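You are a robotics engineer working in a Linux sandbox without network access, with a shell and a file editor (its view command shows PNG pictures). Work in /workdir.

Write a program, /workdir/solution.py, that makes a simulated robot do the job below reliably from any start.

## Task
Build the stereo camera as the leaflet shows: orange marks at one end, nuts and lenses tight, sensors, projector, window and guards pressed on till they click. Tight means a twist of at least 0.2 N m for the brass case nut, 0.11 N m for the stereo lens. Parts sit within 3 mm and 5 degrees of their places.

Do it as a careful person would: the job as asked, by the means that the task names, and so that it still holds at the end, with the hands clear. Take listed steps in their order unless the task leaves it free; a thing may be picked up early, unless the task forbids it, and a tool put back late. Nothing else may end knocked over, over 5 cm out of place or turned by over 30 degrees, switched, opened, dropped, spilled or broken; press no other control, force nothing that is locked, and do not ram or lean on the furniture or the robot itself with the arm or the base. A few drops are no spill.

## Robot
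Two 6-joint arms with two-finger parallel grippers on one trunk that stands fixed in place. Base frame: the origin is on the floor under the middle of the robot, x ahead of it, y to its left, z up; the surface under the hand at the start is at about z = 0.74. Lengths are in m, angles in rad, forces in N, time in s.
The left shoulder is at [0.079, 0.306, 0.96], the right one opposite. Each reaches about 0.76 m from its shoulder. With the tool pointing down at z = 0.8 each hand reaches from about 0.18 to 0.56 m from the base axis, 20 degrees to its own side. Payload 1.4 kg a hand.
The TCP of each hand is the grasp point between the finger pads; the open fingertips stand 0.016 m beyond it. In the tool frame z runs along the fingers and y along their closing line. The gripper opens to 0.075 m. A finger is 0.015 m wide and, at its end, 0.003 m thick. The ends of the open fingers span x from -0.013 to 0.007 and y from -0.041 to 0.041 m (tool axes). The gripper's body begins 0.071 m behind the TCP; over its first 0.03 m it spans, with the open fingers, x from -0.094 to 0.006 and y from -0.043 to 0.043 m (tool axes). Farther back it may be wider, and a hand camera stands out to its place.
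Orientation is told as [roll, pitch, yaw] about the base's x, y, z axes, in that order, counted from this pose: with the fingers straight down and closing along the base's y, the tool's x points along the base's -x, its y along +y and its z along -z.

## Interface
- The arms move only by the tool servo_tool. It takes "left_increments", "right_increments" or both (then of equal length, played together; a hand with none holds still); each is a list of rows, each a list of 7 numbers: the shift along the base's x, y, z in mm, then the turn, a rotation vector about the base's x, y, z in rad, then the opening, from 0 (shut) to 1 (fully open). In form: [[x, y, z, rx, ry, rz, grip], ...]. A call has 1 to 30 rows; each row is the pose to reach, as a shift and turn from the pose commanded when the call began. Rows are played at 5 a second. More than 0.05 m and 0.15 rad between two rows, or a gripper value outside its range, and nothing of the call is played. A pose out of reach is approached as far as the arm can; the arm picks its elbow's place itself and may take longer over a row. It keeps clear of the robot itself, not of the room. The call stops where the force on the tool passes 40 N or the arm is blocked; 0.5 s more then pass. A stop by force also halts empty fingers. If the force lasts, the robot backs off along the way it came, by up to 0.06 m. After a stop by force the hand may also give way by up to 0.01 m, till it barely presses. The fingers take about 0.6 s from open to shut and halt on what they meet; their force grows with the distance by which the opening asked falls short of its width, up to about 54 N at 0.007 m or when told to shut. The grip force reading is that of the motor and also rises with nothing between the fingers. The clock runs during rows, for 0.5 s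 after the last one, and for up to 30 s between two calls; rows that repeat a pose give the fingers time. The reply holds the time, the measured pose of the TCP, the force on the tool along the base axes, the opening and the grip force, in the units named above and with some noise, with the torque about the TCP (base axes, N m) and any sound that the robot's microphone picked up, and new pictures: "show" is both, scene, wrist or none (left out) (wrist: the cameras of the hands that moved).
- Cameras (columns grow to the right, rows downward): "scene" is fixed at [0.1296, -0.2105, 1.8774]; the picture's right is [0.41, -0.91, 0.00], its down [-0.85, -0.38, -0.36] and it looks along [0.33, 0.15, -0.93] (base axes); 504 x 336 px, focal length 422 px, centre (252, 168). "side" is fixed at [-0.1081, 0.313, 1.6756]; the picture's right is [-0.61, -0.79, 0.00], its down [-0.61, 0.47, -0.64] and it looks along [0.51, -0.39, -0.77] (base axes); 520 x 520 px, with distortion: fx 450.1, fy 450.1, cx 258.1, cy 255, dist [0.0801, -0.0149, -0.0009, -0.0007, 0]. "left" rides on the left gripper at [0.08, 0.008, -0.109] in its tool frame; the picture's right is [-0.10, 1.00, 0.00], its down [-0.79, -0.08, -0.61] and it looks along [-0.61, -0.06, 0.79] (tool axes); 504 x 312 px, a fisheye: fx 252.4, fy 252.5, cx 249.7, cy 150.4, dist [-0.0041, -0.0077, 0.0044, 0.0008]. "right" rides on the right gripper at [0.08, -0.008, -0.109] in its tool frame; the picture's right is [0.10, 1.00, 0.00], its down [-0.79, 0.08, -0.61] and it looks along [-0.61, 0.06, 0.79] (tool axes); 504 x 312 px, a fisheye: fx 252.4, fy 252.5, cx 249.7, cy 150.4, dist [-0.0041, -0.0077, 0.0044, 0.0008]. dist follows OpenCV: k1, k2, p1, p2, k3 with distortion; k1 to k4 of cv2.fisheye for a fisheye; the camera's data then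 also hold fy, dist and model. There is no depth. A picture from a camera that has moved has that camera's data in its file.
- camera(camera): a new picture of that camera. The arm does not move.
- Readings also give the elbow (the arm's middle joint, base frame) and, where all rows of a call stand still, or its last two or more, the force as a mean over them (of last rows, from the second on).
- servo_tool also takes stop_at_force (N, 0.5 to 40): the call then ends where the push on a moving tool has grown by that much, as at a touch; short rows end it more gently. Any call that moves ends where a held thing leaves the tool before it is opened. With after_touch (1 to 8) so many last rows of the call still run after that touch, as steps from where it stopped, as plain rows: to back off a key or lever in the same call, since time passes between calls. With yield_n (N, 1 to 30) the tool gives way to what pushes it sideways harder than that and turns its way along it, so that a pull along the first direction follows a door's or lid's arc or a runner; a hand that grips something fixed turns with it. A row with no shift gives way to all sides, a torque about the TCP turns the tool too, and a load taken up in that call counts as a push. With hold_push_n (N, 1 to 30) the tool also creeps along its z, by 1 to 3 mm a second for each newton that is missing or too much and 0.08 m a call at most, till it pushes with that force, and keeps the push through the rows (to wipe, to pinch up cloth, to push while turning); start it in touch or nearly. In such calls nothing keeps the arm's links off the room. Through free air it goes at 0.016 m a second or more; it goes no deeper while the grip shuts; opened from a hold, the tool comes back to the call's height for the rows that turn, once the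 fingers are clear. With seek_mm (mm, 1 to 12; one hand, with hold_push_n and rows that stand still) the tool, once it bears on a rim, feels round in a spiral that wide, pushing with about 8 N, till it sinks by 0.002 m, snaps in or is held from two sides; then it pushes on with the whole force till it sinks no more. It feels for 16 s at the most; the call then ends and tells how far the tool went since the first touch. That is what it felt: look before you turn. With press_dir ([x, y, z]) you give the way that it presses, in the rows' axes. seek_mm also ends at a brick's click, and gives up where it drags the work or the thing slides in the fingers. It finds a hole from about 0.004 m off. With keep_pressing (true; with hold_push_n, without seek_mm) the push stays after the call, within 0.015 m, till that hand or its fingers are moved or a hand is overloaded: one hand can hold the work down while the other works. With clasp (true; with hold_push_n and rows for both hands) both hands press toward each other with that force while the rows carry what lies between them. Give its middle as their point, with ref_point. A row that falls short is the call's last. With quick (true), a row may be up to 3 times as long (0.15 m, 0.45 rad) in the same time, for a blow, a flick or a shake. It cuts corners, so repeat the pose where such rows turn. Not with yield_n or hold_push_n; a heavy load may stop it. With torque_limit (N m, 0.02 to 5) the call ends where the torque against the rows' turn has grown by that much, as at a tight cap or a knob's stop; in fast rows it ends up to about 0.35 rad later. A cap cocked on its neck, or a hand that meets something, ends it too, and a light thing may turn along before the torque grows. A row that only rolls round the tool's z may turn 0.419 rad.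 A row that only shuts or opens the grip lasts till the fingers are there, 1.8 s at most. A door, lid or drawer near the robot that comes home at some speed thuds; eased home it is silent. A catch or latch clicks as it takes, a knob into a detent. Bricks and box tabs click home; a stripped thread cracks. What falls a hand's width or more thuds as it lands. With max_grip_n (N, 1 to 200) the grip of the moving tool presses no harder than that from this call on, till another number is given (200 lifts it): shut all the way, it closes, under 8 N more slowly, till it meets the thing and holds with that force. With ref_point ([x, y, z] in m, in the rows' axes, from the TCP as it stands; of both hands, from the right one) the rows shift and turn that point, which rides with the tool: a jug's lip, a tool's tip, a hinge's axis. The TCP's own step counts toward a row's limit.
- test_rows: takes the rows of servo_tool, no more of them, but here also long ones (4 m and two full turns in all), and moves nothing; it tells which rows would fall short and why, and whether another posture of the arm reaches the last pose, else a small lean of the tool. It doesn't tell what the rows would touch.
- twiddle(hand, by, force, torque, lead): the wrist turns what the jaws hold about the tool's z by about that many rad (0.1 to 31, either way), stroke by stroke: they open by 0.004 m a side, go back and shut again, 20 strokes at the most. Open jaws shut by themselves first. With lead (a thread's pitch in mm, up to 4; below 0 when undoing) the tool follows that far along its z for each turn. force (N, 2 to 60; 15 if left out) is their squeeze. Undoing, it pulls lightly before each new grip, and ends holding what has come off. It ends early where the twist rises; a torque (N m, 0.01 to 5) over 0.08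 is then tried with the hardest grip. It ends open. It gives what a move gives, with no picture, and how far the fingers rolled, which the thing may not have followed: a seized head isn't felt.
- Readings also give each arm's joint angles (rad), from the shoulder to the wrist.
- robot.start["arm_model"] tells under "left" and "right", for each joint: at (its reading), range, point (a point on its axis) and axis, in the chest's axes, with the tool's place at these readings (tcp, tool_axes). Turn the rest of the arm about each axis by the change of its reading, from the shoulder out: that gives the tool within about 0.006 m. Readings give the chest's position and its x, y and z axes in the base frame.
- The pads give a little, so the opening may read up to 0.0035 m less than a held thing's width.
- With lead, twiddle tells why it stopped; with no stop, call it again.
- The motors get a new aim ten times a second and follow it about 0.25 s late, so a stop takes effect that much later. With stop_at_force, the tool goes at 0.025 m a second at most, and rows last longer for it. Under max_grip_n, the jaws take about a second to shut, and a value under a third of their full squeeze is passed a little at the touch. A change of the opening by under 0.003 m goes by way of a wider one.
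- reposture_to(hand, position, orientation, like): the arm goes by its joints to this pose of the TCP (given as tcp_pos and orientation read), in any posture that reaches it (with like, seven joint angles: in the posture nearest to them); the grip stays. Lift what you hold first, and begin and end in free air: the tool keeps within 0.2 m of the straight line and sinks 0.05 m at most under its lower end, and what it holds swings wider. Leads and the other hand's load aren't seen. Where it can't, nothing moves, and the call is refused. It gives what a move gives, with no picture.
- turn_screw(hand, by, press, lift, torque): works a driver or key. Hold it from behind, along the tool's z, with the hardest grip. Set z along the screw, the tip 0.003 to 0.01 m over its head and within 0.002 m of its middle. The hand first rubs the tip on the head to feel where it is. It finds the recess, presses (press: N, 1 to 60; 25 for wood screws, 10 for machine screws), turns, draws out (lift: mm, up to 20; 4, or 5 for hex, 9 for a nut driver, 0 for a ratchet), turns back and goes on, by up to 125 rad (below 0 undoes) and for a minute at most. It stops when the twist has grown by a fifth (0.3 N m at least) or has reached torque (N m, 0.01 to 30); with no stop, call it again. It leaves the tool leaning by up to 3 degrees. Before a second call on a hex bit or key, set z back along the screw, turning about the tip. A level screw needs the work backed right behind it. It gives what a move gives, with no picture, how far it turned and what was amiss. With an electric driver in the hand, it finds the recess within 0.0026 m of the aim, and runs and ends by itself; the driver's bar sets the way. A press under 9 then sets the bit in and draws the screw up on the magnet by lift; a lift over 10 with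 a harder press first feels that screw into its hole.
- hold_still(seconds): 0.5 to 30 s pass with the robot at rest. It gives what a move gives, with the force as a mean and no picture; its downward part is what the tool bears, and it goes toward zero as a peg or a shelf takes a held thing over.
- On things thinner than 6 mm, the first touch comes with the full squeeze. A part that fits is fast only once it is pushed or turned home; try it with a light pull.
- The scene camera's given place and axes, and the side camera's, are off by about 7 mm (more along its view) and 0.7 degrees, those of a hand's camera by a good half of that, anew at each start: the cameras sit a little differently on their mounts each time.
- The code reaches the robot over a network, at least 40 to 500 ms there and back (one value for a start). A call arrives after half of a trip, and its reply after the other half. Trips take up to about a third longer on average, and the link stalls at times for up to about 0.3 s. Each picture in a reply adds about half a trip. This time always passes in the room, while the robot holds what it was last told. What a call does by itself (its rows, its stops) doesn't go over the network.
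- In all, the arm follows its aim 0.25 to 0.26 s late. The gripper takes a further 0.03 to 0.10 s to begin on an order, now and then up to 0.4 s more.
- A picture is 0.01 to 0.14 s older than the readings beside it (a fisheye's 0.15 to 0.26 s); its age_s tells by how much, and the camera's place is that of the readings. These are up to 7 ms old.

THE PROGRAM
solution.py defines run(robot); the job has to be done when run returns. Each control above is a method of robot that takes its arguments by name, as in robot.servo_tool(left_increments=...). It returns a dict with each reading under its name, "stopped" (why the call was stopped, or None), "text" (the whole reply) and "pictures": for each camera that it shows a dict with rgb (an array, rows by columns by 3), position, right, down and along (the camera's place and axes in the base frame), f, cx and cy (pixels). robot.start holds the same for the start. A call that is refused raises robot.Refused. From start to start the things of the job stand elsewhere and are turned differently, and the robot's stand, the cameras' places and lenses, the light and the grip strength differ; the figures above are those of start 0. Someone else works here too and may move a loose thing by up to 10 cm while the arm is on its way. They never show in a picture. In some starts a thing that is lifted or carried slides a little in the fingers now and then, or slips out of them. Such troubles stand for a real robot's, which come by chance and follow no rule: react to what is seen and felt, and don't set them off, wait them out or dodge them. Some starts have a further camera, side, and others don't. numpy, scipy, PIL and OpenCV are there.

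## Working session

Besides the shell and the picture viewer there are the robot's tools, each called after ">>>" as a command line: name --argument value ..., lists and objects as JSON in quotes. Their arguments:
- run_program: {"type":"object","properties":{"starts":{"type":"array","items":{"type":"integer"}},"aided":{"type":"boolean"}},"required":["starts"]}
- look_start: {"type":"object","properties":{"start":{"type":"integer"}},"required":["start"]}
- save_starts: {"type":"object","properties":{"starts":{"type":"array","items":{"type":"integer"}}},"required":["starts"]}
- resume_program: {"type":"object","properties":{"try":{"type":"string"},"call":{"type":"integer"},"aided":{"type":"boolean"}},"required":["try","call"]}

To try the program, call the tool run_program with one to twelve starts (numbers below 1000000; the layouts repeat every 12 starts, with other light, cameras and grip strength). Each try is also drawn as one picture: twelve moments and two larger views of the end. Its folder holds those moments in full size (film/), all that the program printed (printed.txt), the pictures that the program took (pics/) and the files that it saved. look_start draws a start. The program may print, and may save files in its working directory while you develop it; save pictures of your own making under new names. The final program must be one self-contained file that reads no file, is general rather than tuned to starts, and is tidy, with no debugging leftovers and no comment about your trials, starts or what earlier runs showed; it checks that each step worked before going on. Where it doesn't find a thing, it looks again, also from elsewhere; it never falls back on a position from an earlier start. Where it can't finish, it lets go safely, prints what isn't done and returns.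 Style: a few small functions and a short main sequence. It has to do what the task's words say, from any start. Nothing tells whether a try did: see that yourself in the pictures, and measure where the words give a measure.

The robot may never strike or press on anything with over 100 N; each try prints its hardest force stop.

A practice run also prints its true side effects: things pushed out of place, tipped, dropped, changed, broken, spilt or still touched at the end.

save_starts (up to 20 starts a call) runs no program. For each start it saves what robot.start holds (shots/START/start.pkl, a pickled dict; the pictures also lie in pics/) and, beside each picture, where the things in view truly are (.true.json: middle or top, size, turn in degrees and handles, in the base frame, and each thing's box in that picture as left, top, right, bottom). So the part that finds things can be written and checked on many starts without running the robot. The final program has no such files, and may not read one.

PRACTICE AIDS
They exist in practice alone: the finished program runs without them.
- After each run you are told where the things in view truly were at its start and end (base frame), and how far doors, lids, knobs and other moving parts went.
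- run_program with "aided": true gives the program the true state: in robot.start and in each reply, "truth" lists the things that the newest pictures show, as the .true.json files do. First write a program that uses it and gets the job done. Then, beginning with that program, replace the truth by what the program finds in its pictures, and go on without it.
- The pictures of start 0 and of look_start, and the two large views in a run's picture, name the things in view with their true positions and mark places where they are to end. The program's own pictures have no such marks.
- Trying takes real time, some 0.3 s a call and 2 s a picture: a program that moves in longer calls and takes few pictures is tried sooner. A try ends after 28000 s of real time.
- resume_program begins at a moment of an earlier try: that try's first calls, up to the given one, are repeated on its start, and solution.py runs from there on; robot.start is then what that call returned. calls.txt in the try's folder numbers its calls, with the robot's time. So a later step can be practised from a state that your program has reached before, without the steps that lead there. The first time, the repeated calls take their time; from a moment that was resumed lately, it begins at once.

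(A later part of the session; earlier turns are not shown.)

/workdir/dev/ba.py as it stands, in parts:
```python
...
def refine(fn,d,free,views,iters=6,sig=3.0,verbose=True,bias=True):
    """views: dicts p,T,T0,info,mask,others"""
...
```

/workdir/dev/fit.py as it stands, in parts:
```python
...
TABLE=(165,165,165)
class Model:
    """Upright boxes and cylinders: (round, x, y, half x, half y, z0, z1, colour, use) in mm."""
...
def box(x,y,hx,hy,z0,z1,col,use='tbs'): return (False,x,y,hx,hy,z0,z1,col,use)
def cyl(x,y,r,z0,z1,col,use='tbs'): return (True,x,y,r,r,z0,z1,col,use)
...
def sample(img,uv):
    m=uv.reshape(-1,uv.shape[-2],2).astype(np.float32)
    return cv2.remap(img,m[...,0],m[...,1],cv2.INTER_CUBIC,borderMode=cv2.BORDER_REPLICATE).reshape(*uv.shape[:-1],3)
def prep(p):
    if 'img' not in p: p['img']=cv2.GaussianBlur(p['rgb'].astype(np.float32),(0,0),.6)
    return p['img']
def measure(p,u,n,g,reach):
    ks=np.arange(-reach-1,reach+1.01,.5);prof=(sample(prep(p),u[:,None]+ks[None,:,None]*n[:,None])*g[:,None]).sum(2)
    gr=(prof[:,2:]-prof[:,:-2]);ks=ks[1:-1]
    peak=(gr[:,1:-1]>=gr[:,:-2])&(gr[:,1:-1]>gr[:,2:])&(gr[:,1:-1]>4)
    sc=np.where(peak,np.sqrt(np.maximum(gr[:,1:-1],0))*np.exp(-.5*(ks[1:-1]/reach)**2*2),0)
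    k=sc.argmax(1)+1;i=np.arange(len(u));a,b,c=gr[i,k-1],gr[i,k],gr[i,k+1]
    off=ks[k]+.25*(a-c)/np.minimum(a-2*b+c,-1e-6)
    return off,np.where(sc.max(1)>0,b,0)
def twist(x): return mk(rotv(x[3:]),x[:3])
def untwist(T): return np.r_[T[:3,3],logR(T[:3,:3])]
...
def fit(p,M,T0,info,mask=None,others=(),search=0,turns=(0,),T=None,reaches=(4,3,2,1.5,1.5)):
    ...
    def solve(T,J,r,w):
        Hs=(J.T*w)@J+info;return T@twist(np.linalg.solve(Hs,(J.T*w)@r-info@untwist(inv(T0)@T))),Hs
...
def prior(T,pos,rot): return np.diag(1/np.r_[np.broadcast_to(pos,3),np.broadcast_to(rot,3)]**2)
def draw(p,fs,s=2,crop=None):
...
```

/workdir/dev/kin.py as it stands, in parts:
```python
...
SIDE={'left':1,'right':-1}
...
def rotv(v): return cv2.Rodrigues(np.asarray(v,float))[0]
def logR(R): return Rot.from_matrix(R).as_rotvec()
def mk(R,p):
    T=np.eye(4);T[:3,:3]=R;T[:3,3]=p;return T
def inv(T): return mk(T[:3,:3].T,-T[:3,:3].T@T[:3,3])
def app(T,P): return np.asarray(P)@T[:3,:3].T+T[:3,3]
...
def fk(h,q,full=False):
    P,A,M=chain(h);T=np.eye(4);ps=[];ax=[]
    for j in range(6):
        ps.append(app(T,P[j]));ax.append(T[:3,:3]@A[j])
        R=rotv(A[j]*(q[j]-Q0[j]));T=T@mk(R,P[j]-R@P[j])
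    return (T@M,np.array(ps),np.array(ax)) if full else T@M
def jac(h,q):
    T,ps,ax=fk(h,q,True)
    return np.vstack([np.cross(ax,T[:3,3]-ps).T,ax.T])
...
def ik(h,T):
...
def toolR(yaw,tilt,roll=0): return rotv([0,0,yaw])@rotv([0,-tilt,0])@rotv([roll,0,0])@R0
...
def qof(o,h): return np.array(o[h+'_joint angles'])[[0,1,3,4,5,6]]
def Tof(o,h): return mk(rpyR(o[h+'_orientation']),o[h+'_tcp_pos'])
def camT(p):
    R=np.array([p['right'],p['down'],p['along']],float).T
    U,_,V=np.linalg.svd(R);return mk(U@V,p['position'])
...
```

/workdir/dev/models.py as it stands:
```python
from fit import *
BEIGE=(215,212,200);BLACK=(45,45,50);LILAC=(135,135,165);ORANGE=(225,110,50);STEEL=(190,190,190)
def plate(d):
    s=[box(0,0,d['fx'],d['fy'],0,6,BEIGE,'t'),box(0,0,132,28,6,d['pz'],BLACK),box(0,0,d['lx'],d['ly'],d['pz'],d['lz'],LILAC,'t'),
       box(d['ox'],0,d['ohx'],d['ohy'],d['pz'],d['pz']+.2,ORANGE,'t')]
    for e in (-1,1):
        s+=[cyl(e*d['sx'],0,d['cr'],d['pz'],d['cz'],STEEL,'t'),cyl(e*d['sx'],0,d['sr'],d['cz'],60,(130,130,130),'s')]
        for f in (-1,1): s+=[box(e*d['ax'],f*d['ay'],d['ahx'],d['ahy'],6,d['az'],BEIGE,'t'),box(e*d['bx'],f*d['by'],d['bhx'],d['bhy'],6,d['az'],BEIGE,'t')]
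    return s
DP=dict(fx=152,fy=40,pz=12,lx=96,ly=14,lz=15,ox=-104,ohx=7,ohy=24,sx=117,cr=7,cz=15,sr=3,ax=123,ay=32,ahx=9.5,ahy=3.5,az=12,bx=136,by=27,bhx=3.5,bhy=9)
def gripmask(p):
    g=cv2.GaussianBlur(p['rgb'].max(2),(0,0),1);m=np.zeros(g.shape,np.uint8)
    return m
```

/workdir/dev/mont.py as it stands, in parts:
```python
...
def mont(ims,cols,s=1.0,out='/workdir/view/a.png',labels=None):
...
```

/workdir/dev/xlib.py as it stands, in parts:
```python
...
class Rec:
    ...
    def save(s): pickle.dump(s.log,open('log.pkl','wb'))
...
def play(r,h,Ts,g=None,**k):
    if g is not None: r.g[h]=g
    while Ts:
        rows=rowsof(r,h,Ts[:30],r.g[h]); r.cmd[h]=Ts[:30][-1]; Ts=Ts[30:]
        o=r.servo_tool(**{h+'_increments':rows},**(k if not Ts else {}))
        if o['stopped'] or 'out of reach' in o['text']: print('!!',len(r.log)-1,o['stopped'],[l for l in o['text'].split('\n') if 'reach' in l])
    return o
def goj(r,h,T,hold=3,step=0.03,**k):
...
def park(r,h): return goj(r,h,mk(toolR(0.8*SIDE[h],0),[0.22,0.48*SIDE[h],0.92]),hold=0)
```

View /workdir/view/a.png

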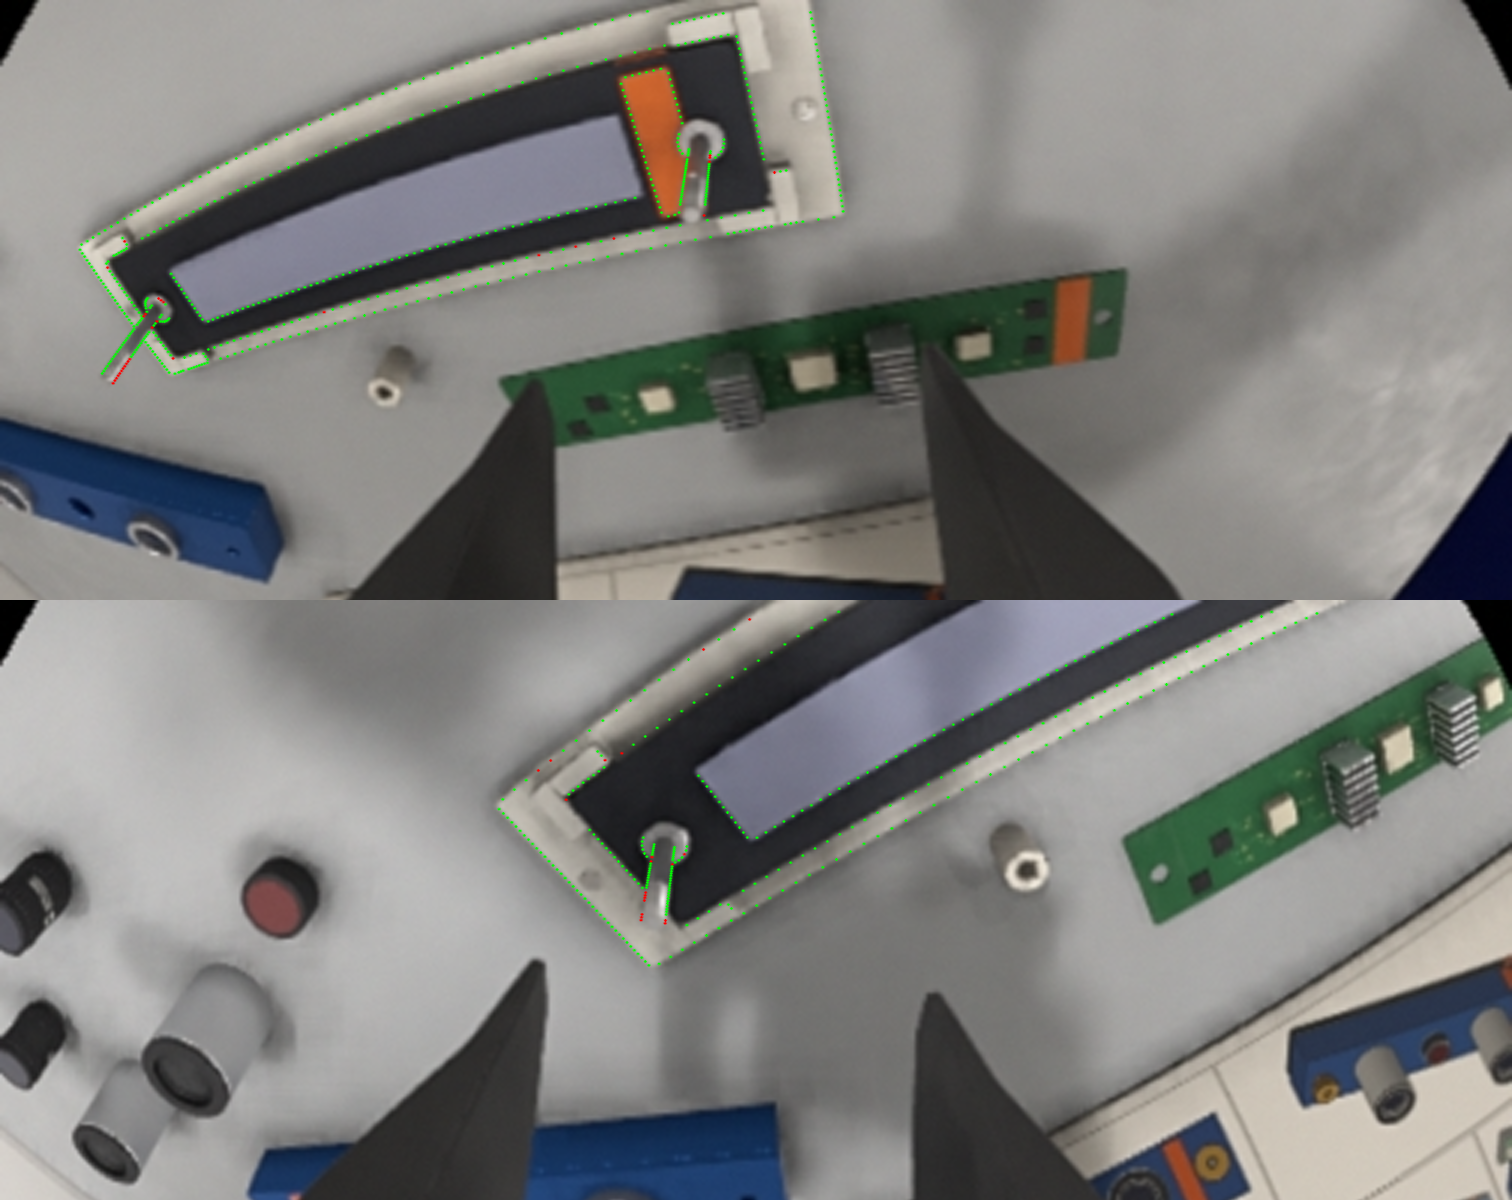

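```bash
cd /workdir; cat > dev/t4.py <<'EOF'
import sys;sys.path.insert(0,'dev')
from models import *; from ba import *; import pickle, fit as F
out,masks=pickle.load(open('dev/cal3.pkl','rb'))
DP.update(fx=154,fy=40,pz=14,lx=95,ly=14,lz=17,ox=-105,sx=116,cz=17,ax=123.5,ay=32.3,ahx=9,bx=136.4,by=26,bhy=9.6)
for gam in [1.6,2.2]:
  for hh in ['left','right']:
    views=[]
    for h,o,f in out:
        if h!=hh: continue
        p=dict(o['pictures'][h]);p['img']=cv2.GaussianBlur(((p['rgb']/160.)**gam*160/gam).astype(np.float32),(0,0),.6)
        views.append(dict(p=p,T=f['T'],T0=f['T'],info=prior(0,.01,.05),mask=masks[h]))
    print(gam,hh,end=' ');d=refine(plate,DP,list(DP),views,8)
EOF
python3 dev/t4.py
```

```text
1.6 left inl 0.97 mad 0.131 bias -0.19 fx=153.87(0.08) fy=39.39(0.05) pz=14.55(0.06) lx=94.95(0.08) ly=13.69(0.04) lz=17.45(0.06) ox=-105.28(0.06) ohx=6.75(0.04) ohy=23.78(0.06) sx=116.30(0.06) cr=6.60(0.05) cz=17.07(0.12) sr=3.06(0.02) ax=123.38(0.90) ay=32.35(0.05) ahx=8.56(0.90) ahy=3.21(0.04) az=12.33(0.07) bx=136.72(0.08) by=26.04(0.08) bhx=3.34(0.05) bhy=9.46(0.08)
1.6 right inl 0.98 mad 0.118 bias -0.11 fx=153.41(0.08) fy=39.55(0.05) pz=14.35(0.06) lx=94.77(0.07) ly=13.81(0.04) lz=17.36(0.07) ox=-105.20(0.05) ohx=6.76(0.04) ohy=23.85(0.06) sx=116.19(0.05) cr=6.60(0.05) cz=17.24(0.10) sr=3.00(0.02) ax=123.55(0.74) ay=32.39(0.04) ahx=9.05(0.73) ahy=3.33(0.04) az=12.20(0.07) bx=136.41(0.10) by=26.11(0.08) bhx=3.30(0.08) bhy=9.56(0.08)
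2.2 left inl 0.97 mad 0.123 bias -0.08 fx=153.81(0.09) fy=39.40(0.06) pz=14.48(0.06) lx=94.84(0.08) ly=13.62(0.04) lz=17.38(0.06) ox=-105.19(0.06) ohx=6.67(0.04) ohy=23.69(0.06) sx=116.22(0.06) cr=6.57(0.06) cz=17.02(0.12) sr=3.06(0.03) ax=123.55(1.05) ay=32.36(0.05) ahx=8.84(1.05) ahy=3.20(0.04) az=12.29(0.07) bx=136.68(0.08) by=26.04(0.08) bhx=3.33(0.05) bhy=9.46(0.08)
2.2 right inl 0.98 mad 0.109 bias -0.02 fx=153.39(0.08) fy=39.54(0.05) pz=14.33(0.07) lx=94.71(0.07) ly=13.75(0.04) lz=17.34(0.07) ox=-105.13(0.06) ohx=6.67(0.04) ohy=23.76(0.06) sx=116.13(0.06) cr=6.56(0.05) cz=17.22(0.10) sr=3.00(0.02) ax=123.49(0.86) ay=32.41(0.05) ahx=9.04(0.86) ahy=3.30(0.04) az=12.20(0.07) bx=136.41(0.11) by=26.10(0.08) bhx=3.26(0.08) bhy=9.57(0.08)
```

```bash
cd /workdir; python3 - <<'EOF'
s=open('dev/fit.py').read()
s=s.replace("""    ks=np.arange(-reach-1,reach+1.01,.5);prof=(sample(prep(p),u[:,None]+ks[None,:,None]*n[:,None])*g[:,None]).sum(2)
    gr=(prof[:,2:]-prof[:,:-2]);ks=ks[1:-1]
""","""    if 'lin' not in p: p['lin']=cv2.GaussianBlur((p['rgb']/np.float32(160))**2,(0,0),.6)
    ks=np.arange(-reach-1,reach+1.01,.5);prof=sample(p['lin'],u[:,None]+ks[None,:,None]*n[:,None])
    prof=(prof*g[:,None]/np.sqrt(np.maximum(prof.mean(1,keepdims=True),0)+.02)).sum(2)*80
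    gr=(prof[:,2:]-prof[:,:-2]);ks=ks[1:-1]
""")
open('dev/fit.py','w').write(s)
s=open('dev/models.py').read()
s=s.replace("def gripmask","DP.update(fx=153.6,fy=39.5,pz=14.3,lx=94.8,ly=13.75,lz=17.3,ox=-105.1,ohx=6.75,ohy=23.8,sx=116,cr=6.6,cz=17.1,ax=123.5,ay=32.3,ahx=9,ahy=3.3,az=12.2,bx=136.4,by=26,bhx=3.3,bhy=9.6)\ndef gripmask")
open('dev/models.py','w').write(s)
EOF
cat > dev/t5.py <<'EOF'
import sys;sys.path.insert(0,'dev')
from models import *; import pickle
from scipy.optimize import least_squares
np.set_printoptions(precision=1,suppress=True,linewidth=200)
out,masks=pickle.load(open('dev/cal3.pkl','rb'))
L=pickle.load(open('runs/005_start2/log.pkl','rb'))
prevq={}
for a,b in zip(L,L[1:]):
    if 'clock' in a[2] and 'clock' in b[2]: prevq[b[2]['clock']]=a[2]
M=Model(plate(DP));W=mk(rotv([0,0,-np.pi/2]),[.425,-.12,.74])
def grav(h,q):
    T,ps,ax=fk(h,q,True)
    coms=[(1,(ps[1]+ps[2])/2,1.2),(2,(ps[2]+ps[3])/2,.8),(3,(ps[3]+ps[4])/2,.4),(4,app(T,[-.044,0,-.14]),.4),(5,app(T,[-.04,0,-.08]),.6)]
    return np.array([sum(ax[j]@np.cross(c-ps[j],[0,0,-9.81*m]) for k,c,m in coms if k>=j) for j in range(6)])
for hh in SIDE:
    D=[]
    for h,o,f in out:
        if h!=hh: continue
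        p=o['pictures'][h];p.pop('img',None);f=fit(p,M,f['T'],prior(0,.01,.05),masks[h])
        if f['n']<150: continue
        q=ik(h,Tof(o,h));D.append((q,inv(Tof(o,h))@camT(p),f,grav(h,q),np.sign(q-qof(prevq[o['clock']],h))))
    X=D[0][1]
    def res(x,mode,raw=False):
        r=[]
        for q,X,f,g,sg in D:
            dq=x[:6]+(x[12:18]*g if mode>0 else 0)+(x[18:24]*sg if mode>1 else 0)
            C=fk(hh,q+dq)@X@twist(x[6:12]);e=untwist(inv(inv(C)@W)@f['T'])
            if raw:
                Ct=W@inv(f['T'])@inv(X@twist(x[6:12]));F=fk(hh,q+dq);ee=np.r_[Ct[:3,3]-F[:3,3],logR(Ct[:3,:3]@F[:3,:3].T)]
                r.append(np.r_[ee*1000,np.linalg.solve(jac(hh,q),ee)*1000,g,sg,q*57]);continue
            cov=np.linalg.inv(f['H'])*4+np.diag([.0003**2]*3+[.002**2]*3);r.append(np.linalg.solve(np.linalg.cholesky(cov),e))
        return np.array(r) if raw else np.r_[np.concatenate(r),x/np.r_[[.1]*6,[.004]*3,[.008]*3,[.03]*6,[.02]*6]]
    for mode in (0,1,2):
        s=least_squares(res,np.zeros(24),args=(mode,));print(hh,mode,'cost',round(s.cost/len(D),1),(s.x*1000).reshape(4,6).tolist().__repr__() and '\n',(s.x*1000).reshape(4,6))
        R=res(s.x,mode,True);print('  std',R[:,:12].std(0))
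        if mode==1 and hh=='left': print(R)
EOF
python3 dev/t5.py
```

```text
Traceback (most recent call last):
  File "/workdir/dev/t5.py", line 21, in <module>
    q=ik(h,Tof(o,h));D.append((q,inv(Tof(o,h))@camT(p),f,grav(h,q),np.sign(q-qof(prevq[o['clock']],h))))
                                                                                 ~~~~~^^^^^^^^^^^^
KeyError: 11.6
```

```bash
cd /workdir; python3 - <<'EOF'
s=open('dev/t5.py').read()
s=s.replace("for a,b in zip(L,L[1:]):","L=[e for e in L if 'clock' in e[2]]\nfor a,b in zip(L,L[1:]):")
s=s.replace("if mode==1 and hh=='left': print(R)","if mode==1 and hh=='left': print(np.c_[R[:,:12],R[:,18:24]].round(0).astype(int))")
open('dev/t5.py','w').write(s)
EOF
python3 dev/t5.py
```

```text
left 0 cost 21.4 
 [[ 13.3   6.5  -7.3 -23.5  -6.  -32.3]
 [  3.9  -3.   -5.7 -21.2   5.7   1.2]
 [  0.    0.    0.    0.    0.    0. ]
 [  0.    0.    0.    0.    0.    0. ]]
  std [ 1.5  1.6  1.1  5.1  9.3  3.4  7.9 11.7 22.2 15.3 11.3  6.9]
left 1 cost 13.3 
 [[  8.7 -87.3  43.3 -29.5 -12.7 -36.5]
 [  0.9  -8.2   6.2 -13.   13.6  10.5]
 [  0.    4.8  -3.3  19.6  89.7   0.5]
 [  0.    0.    0.    0.    0.    0. ]]
  std [ 0.8  1.4  0.8  3.6  4.7  3.   4.5 11.7 22.2 14.4  5.4  3.9]
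[[ -2   2   0  -5 -15   2   0 -23  38 -30   3   1   1   1  -1  -1   1   1]
 [  0   0   0   2  -9   6   2  -9  16 -13   7   8   1   1  -1   1  -1  -1]
 [ -2   3   0  -5 -13   5  -1 -41  74 -46   4   4   1   1  -1   1   1   1]
 [ -3   1   0   4 -21   7   8 -31  60 -36  20  12   1  -1   1  -1   1   1]
 [ -2   0   1  -2  -9  -2   3 -16  25 -18   3  -1  -1  -1   1  -1  -1  -1]
 [ -2   1  -1  -1 -18   6   6 -42  83 -53  15   9   1   1  -1   1   1   1]
 [ -2   0   1   2  -6  -1   5 -10  11  -6   6   2  -1  -1   1  -1  -1  -1]
 [  0   0   0   3  -3   6   2  -4   6  -5   7   6   1   1  -1   1  -1  -1]
 [ -2   1   0  -6 -10   0   0 -25  42 -30   0   0  -1   1  -1   1   1   1]
 [ -1   0   1   3  -2   4   4  -3   0   4   5   7   1  -1   1  -1   1   1]
 [ -2  -1  -2   1 -18   8  10 -13  31 -26  20  12   1   1  -1   1   1  -1]
 [ -4  -3  -1   6 -17   3  18  -6  16 -12  23  14  -1  -1   1  -1   1   1]
 [ -3  -3  -2   5 -14   0  15  -1   8 -14  17  12  -1  -1   1   1  -1  -1]
 [ -2  -2   0   8 -11   3  15   0   3  -1  18  13  -1  -1   1  -1   1   1]
 [ -2  -1   0  -2 -11  -1   6 -16  29 -23   8   3  -1   1  -1   1  -1  -1]
 [ -2  -3   0   7  -5  -1  13   4  -3   0  10  10  -1  -1   1  -1   1   1]
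 [ -1   1   0  -1 -11   5   3 -19  35 -24  10   5   1   1  -1   1  -1   1]
 [ -3  -1   0   1 -17   0  10 -21  38 -29  15   6  -1  -1   1  -1   1   1]
 [ -2   0   0  -4 -10   0   5 -16  29 -23   3   4  -1   1   1   1  -1   1]
 [ -2  -1  -1   1 -15   7   9 -10  24 -21  16  12   1   1  -1  -1   1  -1]
 [ -3  -2  -2   1 -14   0  12  -7  19 -19  13  10  -1  -1   1  -1  -1  -1]
 [ -1   0   1   0  -6  -1   3 -10  14  -9   4   2  -1  -1   1   1  -1  -1]
 [ -2   1  -1   0 -12   6   4 -42  86 -52  10   9   1   1  -1   1  -1  -1]
 [ -3  -2   0   5 -11   0  13  -6   9  -7  14   9  -1  -1   1  -1   1   1]
 [ -3   0   1  -1 -15   2   6 -29  48 -31   9   6  -1   1  -1   1  -1  -1]
 [ -1  -2   0  10  -5   6   9   9 -14   7  13  13   1  -1   1  -1  -1  -1]
 [ -2   1   0  -3  -9  -2   3 -25  47 -30   4  -1  -1   1  -1   1  -1   1]
 [ -2  -1   1   3  -8   0   8 -11  12  -6   8   6  -1  -1   1  -1   1   1]
 [ -1   0   1   5  -7   3   5  -5   2  -1  11   5   1   1  -1  -1  -1  -1]
 [ -2   0   1   4  -8  -1   8 -12  13  -5   9   5  -1  -1   1  -1   1   1]
 [ -1   1   0   2 -13   5   3 -14  24 -18  11   6   1   1  -1   1  -1  -1]
 [ -3   0   0   2 -16   1   8 -19  34 -26  12   7  -1   1  -1   1  -1  -1]
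 [ -1   1  -1   2 -15   4   4 -15  28 -24  12   6   1  -1   1  -1   1   1]
 [ -3  -1  -1   2 -17   0  10 -18  33 -28  14   7  -1   1   1  -1  -1  -1]
 [ -1   1   0   2 -16   5   4 -17  30 -25  13   7   1  -1  -1   1   1   1]
 [ -2   0  -1   1 -19   3   7 -21  39 -33  14   7  -1   1  -1   1  -1  -1]
 [ -1   1   0   0 -17   3   5 -19  34 -28  12   6   1   1  -1  -1  -1   1]]
left 2 cost 6.8 
 [[ 11.6 -88.4  25.9 -28.5  -8.9 -33.9]
 [  1.6  -8.4   6.2 -13.9  12.7   8.9]
 [ -0.    4.9   0.8  11.   81.   -0.1]
 [ -2.3  -0.5  -0.2  -0.3  -0.7  -0.8]]
  std [ 0.6  1.3  0.8  3.8  4.2  1.5  4.1 11.  20.9 13.8  5.3  4. ]
right 0 cost 6.2 
 [[ -0.5  -2.3   7.1 -21.7 -14.9 -22. ]
 [  2.6  -3.3  -3.7 -12.3   2.9  -0.5]
 [  0.    0.    0.    0.    0.    0. ]
 [  0.    0.    0.    0.    0.    0. ]]
  std [0.6 1.  1.  3.9 3.1 2.1 4.3 5.5 8.7 7.1 4.5 4.3]
right 1 cost 3.6 
 [[  0.5 -34.6  25.  -36.8 -13.  -22.1]
 [  2.6  -2.1  -2.2  -7.3   3.2   0.3]
 [  0.    2.    1.2  -5.1  24.6   0. ]
 [  0.    0.    0.    0.    0.    0. ]]
  std [0.6 0.9 0.6 2.7 3.3 2.1 2.9 5.  9.2 8.  2.6 2.9]
right 2 cost 2.8 
 [[  1.6 -35.9  23.2 -36.6 -11.7 -21.5]
 [  2.3  -2.1  -2.   -7.4   3.6   1.5]
 [  0.    2.    1.7  -4.7  27.1   0.1]
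 [ -1.    0.1   0.2   0.1   0.3  -0.3]]
  std [0.5 0.8 0.6 2.9 3.  1.7 2.9 5.  9.4 8.1 2.7 2.9]
```

```bash
cd /workdir; cat > dev/t6.py <<'EOF'
exec(open('dev/t5.py').read().split("for hh in SIDE:")[0])
for hh in SIDE:
    D=[]
    for h,o,f in out:
        if h!=hh: continue
        p=o['pictures'][h];p.pop('img',None);f=fit(p,M,f['T'],prior(0,.01,.05),masks[h])
        if f['n']<150: continue
        q=ik(h,Tof(o,h));D.append((q,inv(Tof(o,h))@camT(p),f,grav(h,q),np.sign(q-qof(prevq[o['clock']],h))))
    qm=np.array([0,1.2,1.,.7,1.57,0]);gm=grav(hh,qm)
    print('grav range',np.min([d[3] for d in D],0),np.max([d[3] for d in D],0))
    def res(x,mode,raw=False):
        r=[]
        for q,X,f,g,sg in D:
            dq=x[:6]+(x[12:18]*(g-gm) if 'g' in mode else 0)+(x[18:24]*sg if 's' in mode else 0)+(x[30:36]*(q-qm) if 'k' in mode else 0)+(x[36:42]*np.tanh(g/.03) if 'p' in mode else 0)
            S=mk(np.eye(3),[.06,.3*SIDE[hh],.96]);B=S@twist(x[24:30])@inv(S) if 'b' in mode else I4
            F=B@fk(hh,q+dq);C=F@X@twist(x[6:12]);e=untwist(inv(inv(C)@W)@f['T'])
            if raw:
                Ct=W@inv(f['T'])@inv(X@twist(x[6:12]));ee=np.r_[Ct[:3,3]-F[:3,3],logR(Ct[:3,:3]@F[:3,:3].T)]
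                r.append(np.r_[ee*1000]);continue
            cov=np.linalg.inv(f['H'])*2+np.diag([.0003**2]*3+[.001**2]*3);r.append(np.linalg.solve(np.linalg.cholesky(cov),e))
        return np.array(r) if raw else np.r_[np.concatenate(r),x/np.r_[[.1]*6,[.004]*3,[.008]*3,[.03]*6,[.02]*6,[.01]*3,[.03]*3,[.03]*6,[.02]*6]]
    for mode in ('b','bg','bs','bgs','bks','bps','bgksp'):
        s=least_squares(res,np.zeros(42),args=(mode,));R=res(s.x,mode,True);print(hh,mode,'cost',round(s.cost/len(D),1),'mean',R.mean(0),'std',R.std(0))
        if mode in('bs','bgksp'): print((s.x*1000).reshape(-1,6))
EOF
python3 dev/t6.py
```

```text
grav range [ 0.   7.   4.3  0.  -0.2 -0. ] [ 0.  11.   4.9  0.5  0.1  0. ]
left b cost 9.9 mean [ 0.1  0.2 -0.3 -1.3 -1.6 -0.6] std [0.7 0.9 0.5 1.6 4.6 3.1]
left bg cost 9.5 mean [ 0.1  0.1 -0.2 -1.  -1.  -0.3] std [0.7 0.9 0.5 1.3 4.  3. ]
left bs cost 2.4 mean [ 0.   0.1 -0.2 -1.1 -1.2 -0.5] std [0.4 0.5 0.5 1.6 4.4 1.5]
[[ -4.8  36.4 -13.9 -54.1 -14.6 -46.7]
 [  2.6   1.9  -3.5  -4.6   7.7   4.2]
 [ -0.   -0.    0.   -0.   -0.    0. ]
 [ -2.2   0.1   0.1   0.   -0.6  -1. ]
 [-16.6   1.3  -0.4  -2.4 -25.9   0.4]
 [  0.    0.    0.    0.    0.    0. ]
 [  0.    0.    0.    0.    0.    0. ]]
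left bgs cost 2.1 mean [ 0.   0.2 -0.1 -0.8 -0.8 -0.3] std [0.4 0.5 0.5 1.4 3.9 1.3]
left bks cost 2.0 mean [ 0.   0.1 -0.1 -0.6 -0.6 -0.2] std [0.4 0.5 0.5 1.5 4.  1.2]
left bps cost 2.3 mean [ 0.   0.1 -0.2 -1.  -1.2 -0.5] std [0.4 0.5 0.5 1.6 4.4 1.4]
left bgksp cost 1.9 mean [ 0.   0.1 -0.2 -0.8 -0.7 -0.3] std [0.4 0.5 0.5 1.5 3.9 1.1]
[[ -1.5  30.7 -17.1 -55.5 -14.7 -45.9]
 [  2.4   0.2  -1.4  -4.2   8.1   5.1]
 [  0.    0.7   2.9   7.3  -9.2   0. ]
 [ -2.2   0.    0.1  -0.1  -0.6  -0.5]
 [-16.7   2.1   1.4   1.4 -20.8   0.1]
 [ -4.3   3.6   7.1  10.4  -9.6  -1.6]
 [ -0.    1.2  -0.7   0.9   0.1   0.5]]
grav range [ 0.   5.2  4.1 -0.  -0.2 -0. ] [ 0.  10.3  4.8  0.5  0.2  0. ]
right b cost 4.5 mean [-0.1 -0.2 -0.   1.3 -0.4  0.5] std [0.5 0.8 0.6 2.6 2.5 2.1]
right bg cost 3.7 mean [-0.1 -0.1 -0.   0.8 -0.4  0.1] std [0.5 0.7 0.5 2.5 2.8 2.1]
right bs cost 2.2 mean [-0.  -0.1 -0.   0.8  0.2  0.5] std [0.4 0.6 0.5 2.6 2.5 1.7]
[[ -6.    7.    1.6 -30.4 -16.5 -27.3]
 [  2.5  -1.2  -3.3  -6.4   3.6   1.2]
 [ -0.    0.    0.   -0.    0.   -0. ]
 [ -1.8  -0.1  -0.1   0.1  -0.1  -0.1]
 [ -6.2   0.7  -0.6  -2.7  -7.3  -0.5]
 [  0.    0.    0.    0.    0.    0. ]
 [  0.    0.    0.    0.    0.    0. ]]
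right bgs cost 1.9 mean [-0.  -0.  -0.   0.5  0.2  0.3] std [0.4 0.5 0.5 2.4 2.5 1.7]
right bks cost 1.9 mean [-0.  -0.  -0.   0.4 -0.   0.2] std [0.4 0.5 0.5 2.4 2.5 1.6]
right bps cost 2.0 mean [-0.  -0.1  0.   0.8  0.1  0.5] std [0.4 0.6 0.5 2.5 2.6 1.7]
right bgksp cost 1.8 mean [-0.  -0.  -0.   0.5  0.   0.2] std [0.4 0.5 0.5 2.4 2.4 1.6]
[[ -5.7  -1.4  16.  -34.9 -15.3 -27. ]
 [  2.4  -2.3  -1.8  -7.8   3.7   1.5]
 [ -0.   -0.3   1.4   0.1   7.2   0.1]
 [ -1.6  -0.2  -0.   -0.1   0.2   0. ]
 [ -4.2   1.1   1.5  -3.   -3.4  -0.5]
 [  1.5   6.2  -1.9  -1.4  -1.5   0.1]
 [ -0.   -0.1   0.6  -0.1   1.5   1.1]]
```

```bash
cd /workdir; cat >> dev/models.py <<'EOF'
GREEN=(45,110,60);BLUE=(20,70,140);GOLD=(200,160,55);TEAL=(70,135,140);RED=(205,40,35);CREAM=(205,198,175);DARK=(35,35,35);WHITE=(225,222,212);WINE=(120,55,55);GREY=(140,140,140);SLATE=(65,65,65)
def board(d):
    t=d['t'];s=[box(0,0,125,22,0,t,GREEN),box(d['ox'],0,d['ohx'],22,t,t+.1,ORANGE,'t'),box(0,0,d['ph'],d['ph'],t,d['pz'],CREAM)]
    for e in (-1,1):
        s+=[cyl(e*d['hx'],0,d['hr'],t,t+.01,TABLE,'t'),box(e*d['sx'],0,d['sh'],d['sh'],t,d['sz'],CREAM),box(e*d['kx'],0,d['khx'],d['khy'],t,18,(125,125,128),'bs')]
    return s
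DB=dict(t=2,ox=-104,ohx=6.5,ph=7.5,pz=6,hx=116,hr=3.6,sx=62,sh=6,sz=6,kx=30,khx=8,khy=15)
def shell(d):
    t=d['t'];s=[box(0,0,132,28,0,t,BLUE),box(d['ox'],0,d['ohx'],d['ohy'],t,t+.2,ORANGE,'t'),cyl(0,0,d['wr'],t,t+.01,(20,30,45),'t')]
    for e in (-1,1):
        s+=[cyl(e*d['hx'],0,d['hr'],t,t+.01,(10,25,50),'t'),cyl(e*d['mx'],0,d['mr'],t,d['mz'],(175,175,175),'t'),cyl(e*d['mx'],0,d['mi'],d['mz'],d['mz']+.01,(50,60,80),'t')]
    return s
DS=dict(t=32,ox=-94,ohx=7,ohy=24,wr=10,hx=116,hr=3.6,mx=62,mr=17,mz=38,mi=12)
def sensor(d): return [box(0,0,d['h'],d['h'],0,d['z'],(48,48,48)),box(0,0,d['g'],d['g'],d['z'],d['gz'],GOLD,'t'),box(0,0,d['k'],d['k'],d['gz'],d['gz']+.2,TEAL,'t')]
DN=dict(h=14,z=15,g=9.5,gz=15.7,k=6.5)
def projector(d): return [cyl(0,0,d['r'],0,d['z'],RED),cyl(0,0,d['b'],d['z'],d['bz'],RED,'t'),cyl(0,0,d['k'],d['bz'],d['bz']+.2,(60,60,60),'t')]
DJ=dict(r=14.5,z=16,b=9,bz=18.8,k=6)
def nut(d): return [cyl(0,0,d['r'],d['z0'],d['z'],GOLD),cyl(0,0,d['c'],0,d['z0'],GOLD,'bs'),cyl(0,0,d['k'],d['z'],d['z']+.01,(90,65,15),'t')]
DU=dict(r=12,z0=5,z=15,c=7,k=3.2)
def spacer(d): return [cyl(0,0,d['r'],0,d['z'],WHITE,'t'),cyl(0,0,d['k'],d['z'],d['z']+.01,(90,88,80),'t')]
DC=dict(r=7,z=21,k=3.6)
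def window(d): return [cyl(0,0,d['r'],d['z0'],d['z'],(50,50,50)),cyl(0,0,d['c'],0,d['z0'],DARK,'bs'),cyl(0,0,d['k'],d['z'],d['z']+.2,WINE,'t')]
DW=dict(r=14,z0=6,z=16,c=9.5,k=11.5)
def lens(d): return [cyl(0,0,d['r'],d['z0'],d['z'],(45,45,45)),cyl(0,0,d['c'],0,d['z0'],DARK,'bs'),cyl(0,0,d['k'],d['z'],d['z']+.2,(60,65,100),'t')]
DL=dict(r=15,z0=7,z=39,c=11.5,k=12)
def guard(d): return [cyl(0,0,d['r'],0,d['z0'],(170,172,172),'bs'),cyl(0,0,d['R'],d['z0'],d['z'],(60,60,60),'tb'),cyl(0,0,d['k'],d['z'],d['z']+.01,(100,100,100),'t')]
DG=dict(r=21,R=21,z0=46,z=48,k=15)
PARTS={'board':(board,DB),'shell':(shell,DS),'sensor':(sensor,DN),'projector':(projector,DJ),'nut':(nut,DU),'spacer':(spacer,DC),'window':(window,DW),'lens':(lens,DL),'guard':(guard,DG)}
def truthT(t): return mk(rotv([0,0,math.radians(t['yaw'])]),[*t['centre'][:2],t['foot_top_z'][0]])
EOF
cat > dev/t7.py <<'EOF'
import sys;sys.path.insert(0,'dev')
from models import *; from ba import *; import pickle; from mont import mont
np.set_printoptions(precision=2,suppress=True,linewidth=160)
V=[]
for run in ['005_start2','007_start26']:
    L=pickle.load(open(f'runs/{run}/log.pkl','rb'))
    W=[(h,e[2]) for e in L[1:] if 'left_tcp_pos' in e[2] for h in SIDE if h in e[2].get('pictures',{})]
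    for h in SIDE:
        st=np.array([o['pictures'][h]['rgb'].max(2) for k,o in W if k==h]);m=cv2.dilate((np.percentile(st,75,axis=0)<95).astype(np.uint8),np.ones((7,7)))>0
        V+=[(o['pictures'][h],o['truth'],m) for k,o in W if k==h]
ims=[]
for name,(fn,d) in PARTS.items():
    M=Model(fn(d));views=[]
    for p,tr,m in V:
        for t in tr:
            if t['name'].split()[-1]!=name: continue
            T0=inv(camT(p))@truthT(t);dist=np.linalg.norm(T0[:3,3])
            if dist>(.26 if name in('board','shell') else .21): continue
            big=name in('board','shell')
            f=fit(p,M,T0,prior(0,.008,.04),m,search=24,turns=(-.06,-.03,0,.03,.06) if big else (0,))
            if f and f['score']>.45 and f['n']>(120 if big else 25): views.append(dict(p=p,T=f['T'],T0=T0,info=prior(0,.008,.04),mask=m,d=dist))
    print(name,len(views),end=' ')
    fixed={'sensor':['h'],'projector':['r'],'nut':['r'],'spacer':['z'],'window':['r'],'lens':['z'],'guard':['z'],'shell':['mz']}.get(name,[])
    d=refine(fn,d,[k for k in d if k not in fixed],views,10,bias=False)
    views.sort(key=lambda v:v['d']);M=Model(fn(d))
    for v in views[:3 if name not in('board','shell') else 0]: ims.append(draw(v['p'],[fit(v['p'],M,v['T0'],v['info'],v['mask'],T=v['T'])],3,84))
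    if name in('board','shell'):
        v=views[2];cv2.imwrite(f'view/{name}.png',draw(v['p'],[fit(v['p'],M,v['T0'],v['info'],v['mask'],T=v['T'])],3)[:420])
mont(ims,6);a=cv2.imread('view/a.png');cv2.imwrite('view/a.png',np.vstack([a,cv2.imread('view/board.png'),cv2.imread('view/shell.png')]))
EOF
python3 dev/t7.py
```

```text
board 4 inl 0.91 mad 0.145 bias 0.00 t=2.28(0.17) ox=-102.81(0.15) ohx=6.35(0.09) ph=7.60(0.07) pz=7.37(0.18) hx=114.66(0.31) hr=2.76(0.20) sx=62.39(0.12) sh=5.61(0.06) sz=7.41(0.16) kx=30.13(0.10) khx=7.81(0.11) khy=14.04(0.16)
shell 8 inl 0.92 mad 0.172 bias -0.00 t=30.51(0.07) ox=-96.47(0.07) ohx=6.38(0.05) ohy=24.70(0.13) wr=9.72(0.10) hx=115.63(0.16) hr=3.95(0.11) mx=62.02(0.05) mr=17.42(0.03) mi=12.86(0.04)
sensor 4 inl 0.99 mad 0.101 bias -0.00 z=14.40(0.28) g=8.94(0.10) gz=16.25(0.22) k=6.62(0.09)
projector 2 inl 0.93 mad 0.129 bias 0.00 z=15.87(0.30) b=8.67(0.23) bz=18.79(0.37) k=5.98(0.13)
nut 3 inl 0.98 mad 0.132 bias 0.00 z0=4.61(1.43) z=14.60(1.42) c=7.38(1.60) k=3.42(0.12)
spacer 2 inl 0.94 mad 0.209 bias 0.00 r=6.48(0.26) k=3.97(0.20)
window 4 inl 0.91 mad 0.133 bias -0.00 z0=5.17(1.73) z=15.44(1.69) c=9.15(1.82) k=12.14(0.14)
lens 2 inl 0.97 mad 0.106 bias -0.00 r=14.44(0.56) z0=5.77(1.54) c=11.50(3.00) k=11.41(0.48)
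guard 3 inl 0.89 mad 0.131 bias 0.00 r=21.10(0.71) R=20.72(0.44) z0=45.46(0.95) k=14.10(0.34)
```

View /workdir/view/a.png

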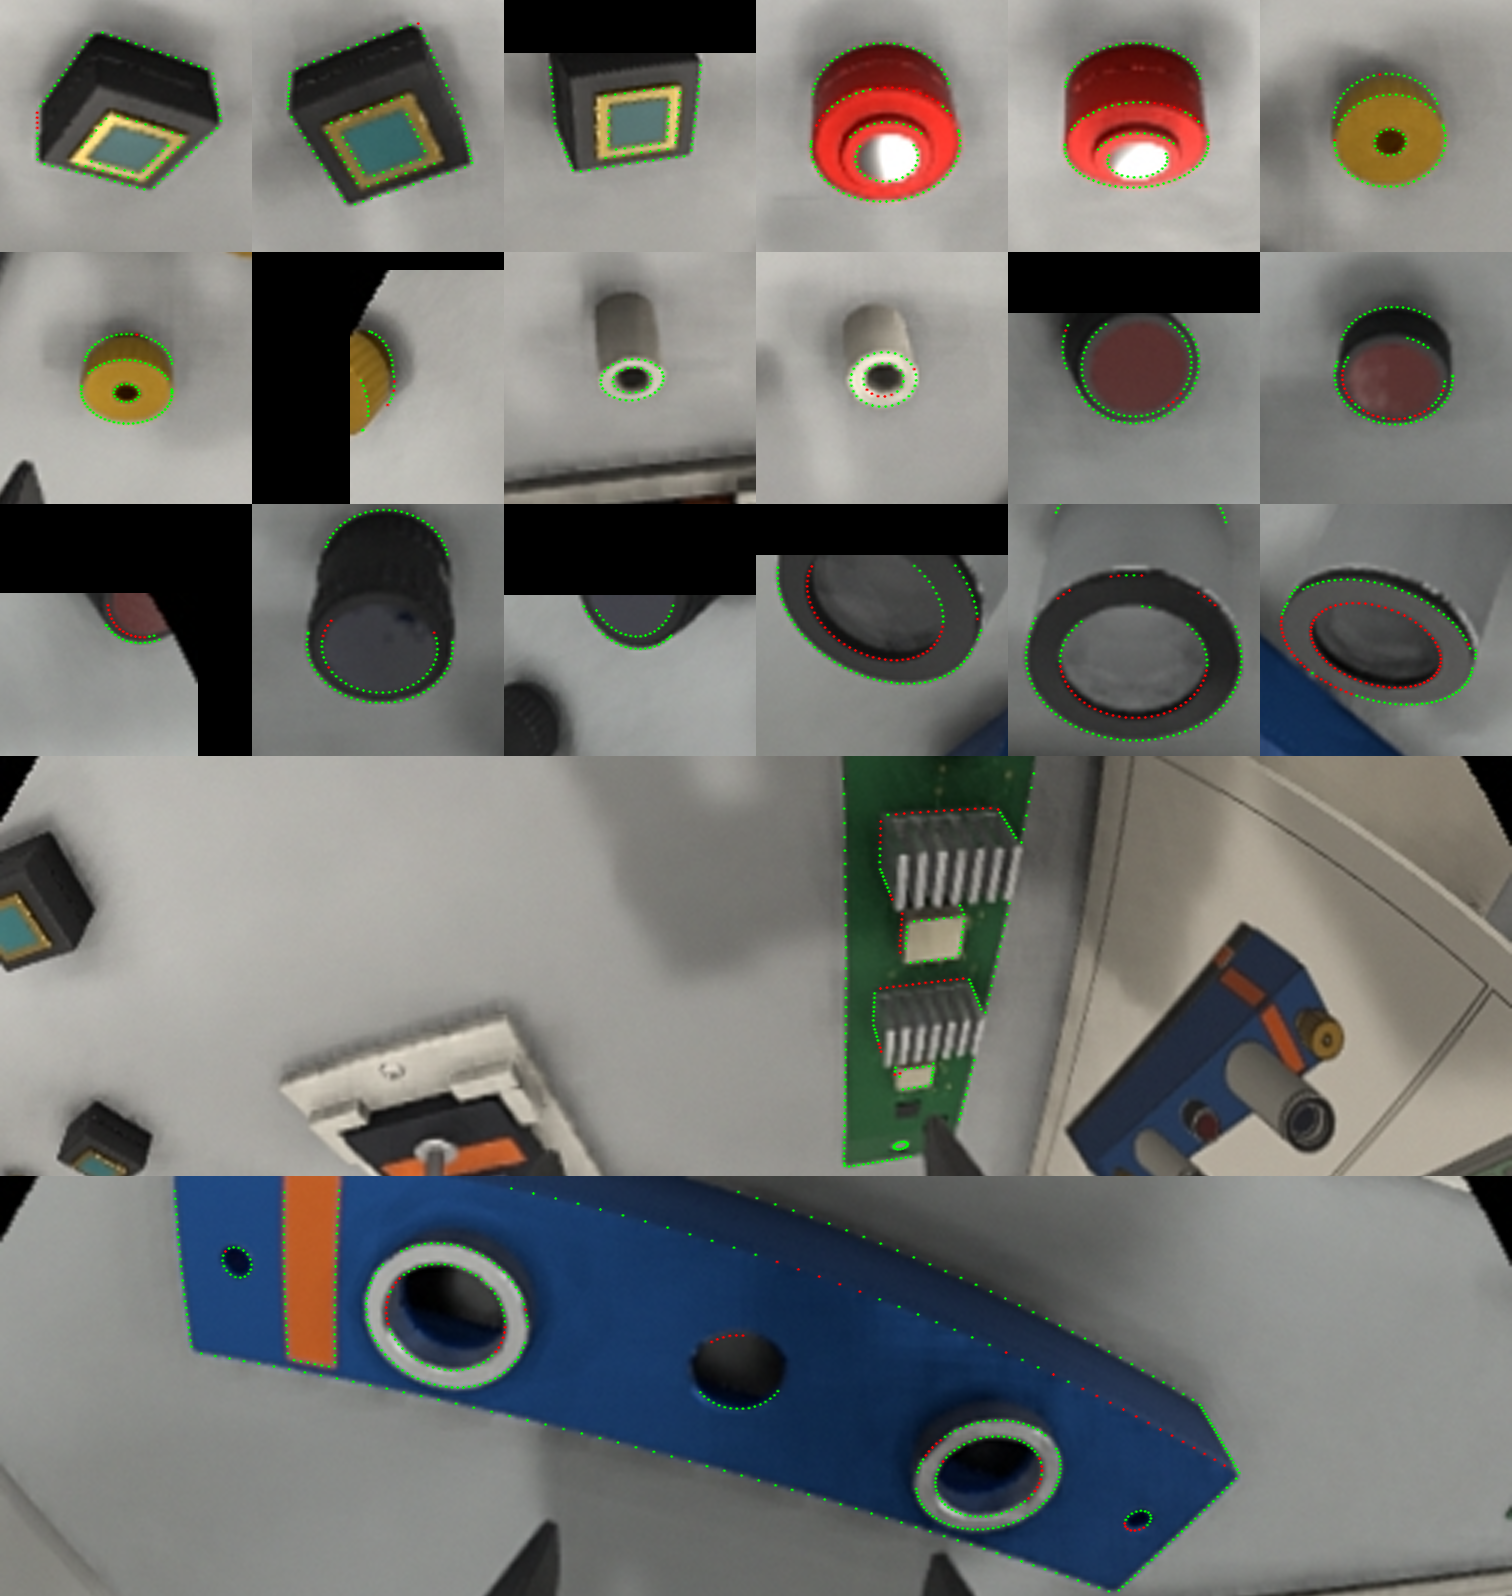

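```bash
cd /workdir; cat > dev/x4.py <<'EOF'
def run(robot):
    r=Rec(robot)
    try:
        park(r,'left');park(r,'right')
        for h in SIDE:
            s=SIDE[h]
            goj(r,h,mk(toolR(0,math.radians(-12)),[.33,.30*s,.85]),show='wrist')
            for g in (.8,.6,.4,.2,.1,0,1):
                o=play(r,h,[r.cmd[h]]*4,g=g,show='wrist');print(h,g,o[h+'_gripper_width'],o[h+'_grasp_force'],o['clock'])
            park(r,h)
        goj(r,'left',mk(toolR(0,0),[.33,.10,.90]))
        for p,y,t in [([.30,-.10,.93],1.57,50),([.36,-.10,.93],1.57,50),([.30,-.06,.88],1.57,50)]:
            goj(r,'right',mk(toolR(y,math.radians(t)),p),g=0,show='wrist')
        park(r,'right')
        for h in SIDE:
            s=SIDE[h]
            for p,y,t in [([.30,.3*s,.98],0,15),([.33,.3*s,.98],0,35),([.3,.35*s,.98],.6*s,25),([.33,.15*s,.98],-.3*s,35),([.30,.15*s,.98],-.3*s,10)]:
                goj(r,h,mk(toolR(y,math.radians(t)),p),g=1,show='both')
            goj(r,h,fk(h,np.array([0,-.3,1.9,1.2,1.57,0])),show='both')
    finally: r.save()
EOF
cat dev/kin.py dev/xlib.py dev/x4.py > solution.py
```

```text
(no output)
```

>>> run_program --starts '[7]' --aided true

```text
start 7: the program ran to its end; ended at 92 s after 37 calls; force stops 0; side effects: none; picture: runs/008_start7/film.png
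truly, at the start (base frame, m): main circuit board middle [0.691, 0.04, 0.749], turned -104.0 degrees; white spacer middle [0.385, 0.367, 0.75], turned -57.0 degrees; white spacer middle [0.425, 0.143, 0.75], turned 144.0 degrees; camera shell middle [0.712, -0.324, 0.759], turned -82.0 degrees; image sensor middle [0.544, 0.205, 0.748], turned -127.0 degrees; image sensor middle [0.554, 0.34, 0.748], turned -131.0 degrees; pattern projector middle [0.504, 0.286, 0.75], turned 74.0 degrees; projector window middle [0.379, -0.06, 0.748], turned -11.0 degrees; brass case nut middle [0.413, 0.308, 0.747], turned -98.0 degrees; stereo lens middle [0.491, -0.204, 0.76], turned -171.0 degrees; lens guard middle [0.593, -0.261, 0.764], turned 129.0 degrees; brass case nut middle [0.535, 0.482, 0.747], turned 10.0 degrees; stereo lens middle [0.418, -0.227, 0.76], turned -24.0 degrees; lens guard middle [0.473, -0.321, 0.764], turned -97.0 degrees; camera back plate middle [0.575, 0.03, 0.773], turned -90.0 degrees
truly, at the end (base frame, m): main circuit board middle [0.691, 0.04, 0.749], turned -104.0 degrees; white spacer middle [0.385, 0.367, 0.75], turned -57.0 degrees; white spacer middle [0.425, 0.143, 0.75], turned 144.0 degrees; camera shell middle [0.712, -0.324, 0.759], turned -82.0 degrees; image sensor middle [0.544, 0.205, 0.748], turned -127.0 degrees; image sensor middle [0.554, 0.34, 0.748], turned -131.0 degrees; pattern projector middle [0.504, 0.286, 0.75], turned 74.0 degrees; projector window middle [0.379, -0.06, 0.748], turned -11.0 degrees; brass case nut middle [0.413, 0.308, 0.747], turned -98.0 degrees; stereo lens middle [0.491, -0.204, 0.76], turned -171.0 degrees; lens guard middle [0.593, -0.261, 0.764], turned 129.0 degrees; brass case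 nut middle [0.535, 0.482, 0.747], turned 10.0 degrees; stereo lens middle [0.418, -0.227, 0.76], turned -24.0 degrees; lens guard middle [0.473, -0.321, 0.764], turned -97.0 degrees
left 0.8 0.0601 0.0 9.7
left 0.6 0.0448 0.0 11.6
left 0.4 0.03 0.0 13.4
left 0.2 0.015 0.0 15.2
left 0.1 0.0084 0.0 16.9
left 0 0.0002 46.0 18.7
left 1 0.0752 0.0 20.8
right 0.8 0.06 0.1 28.0
right 0.6 0.045 0.1 29.8
right 0.4 0.0301 0.1 31.7
right 0.2 0.015 0.1 33.5
right 0.1 0.0081 0.0 35.4
right 0 0.0 46.2 37.4
right 1 0.0749 0.1 39.4
```

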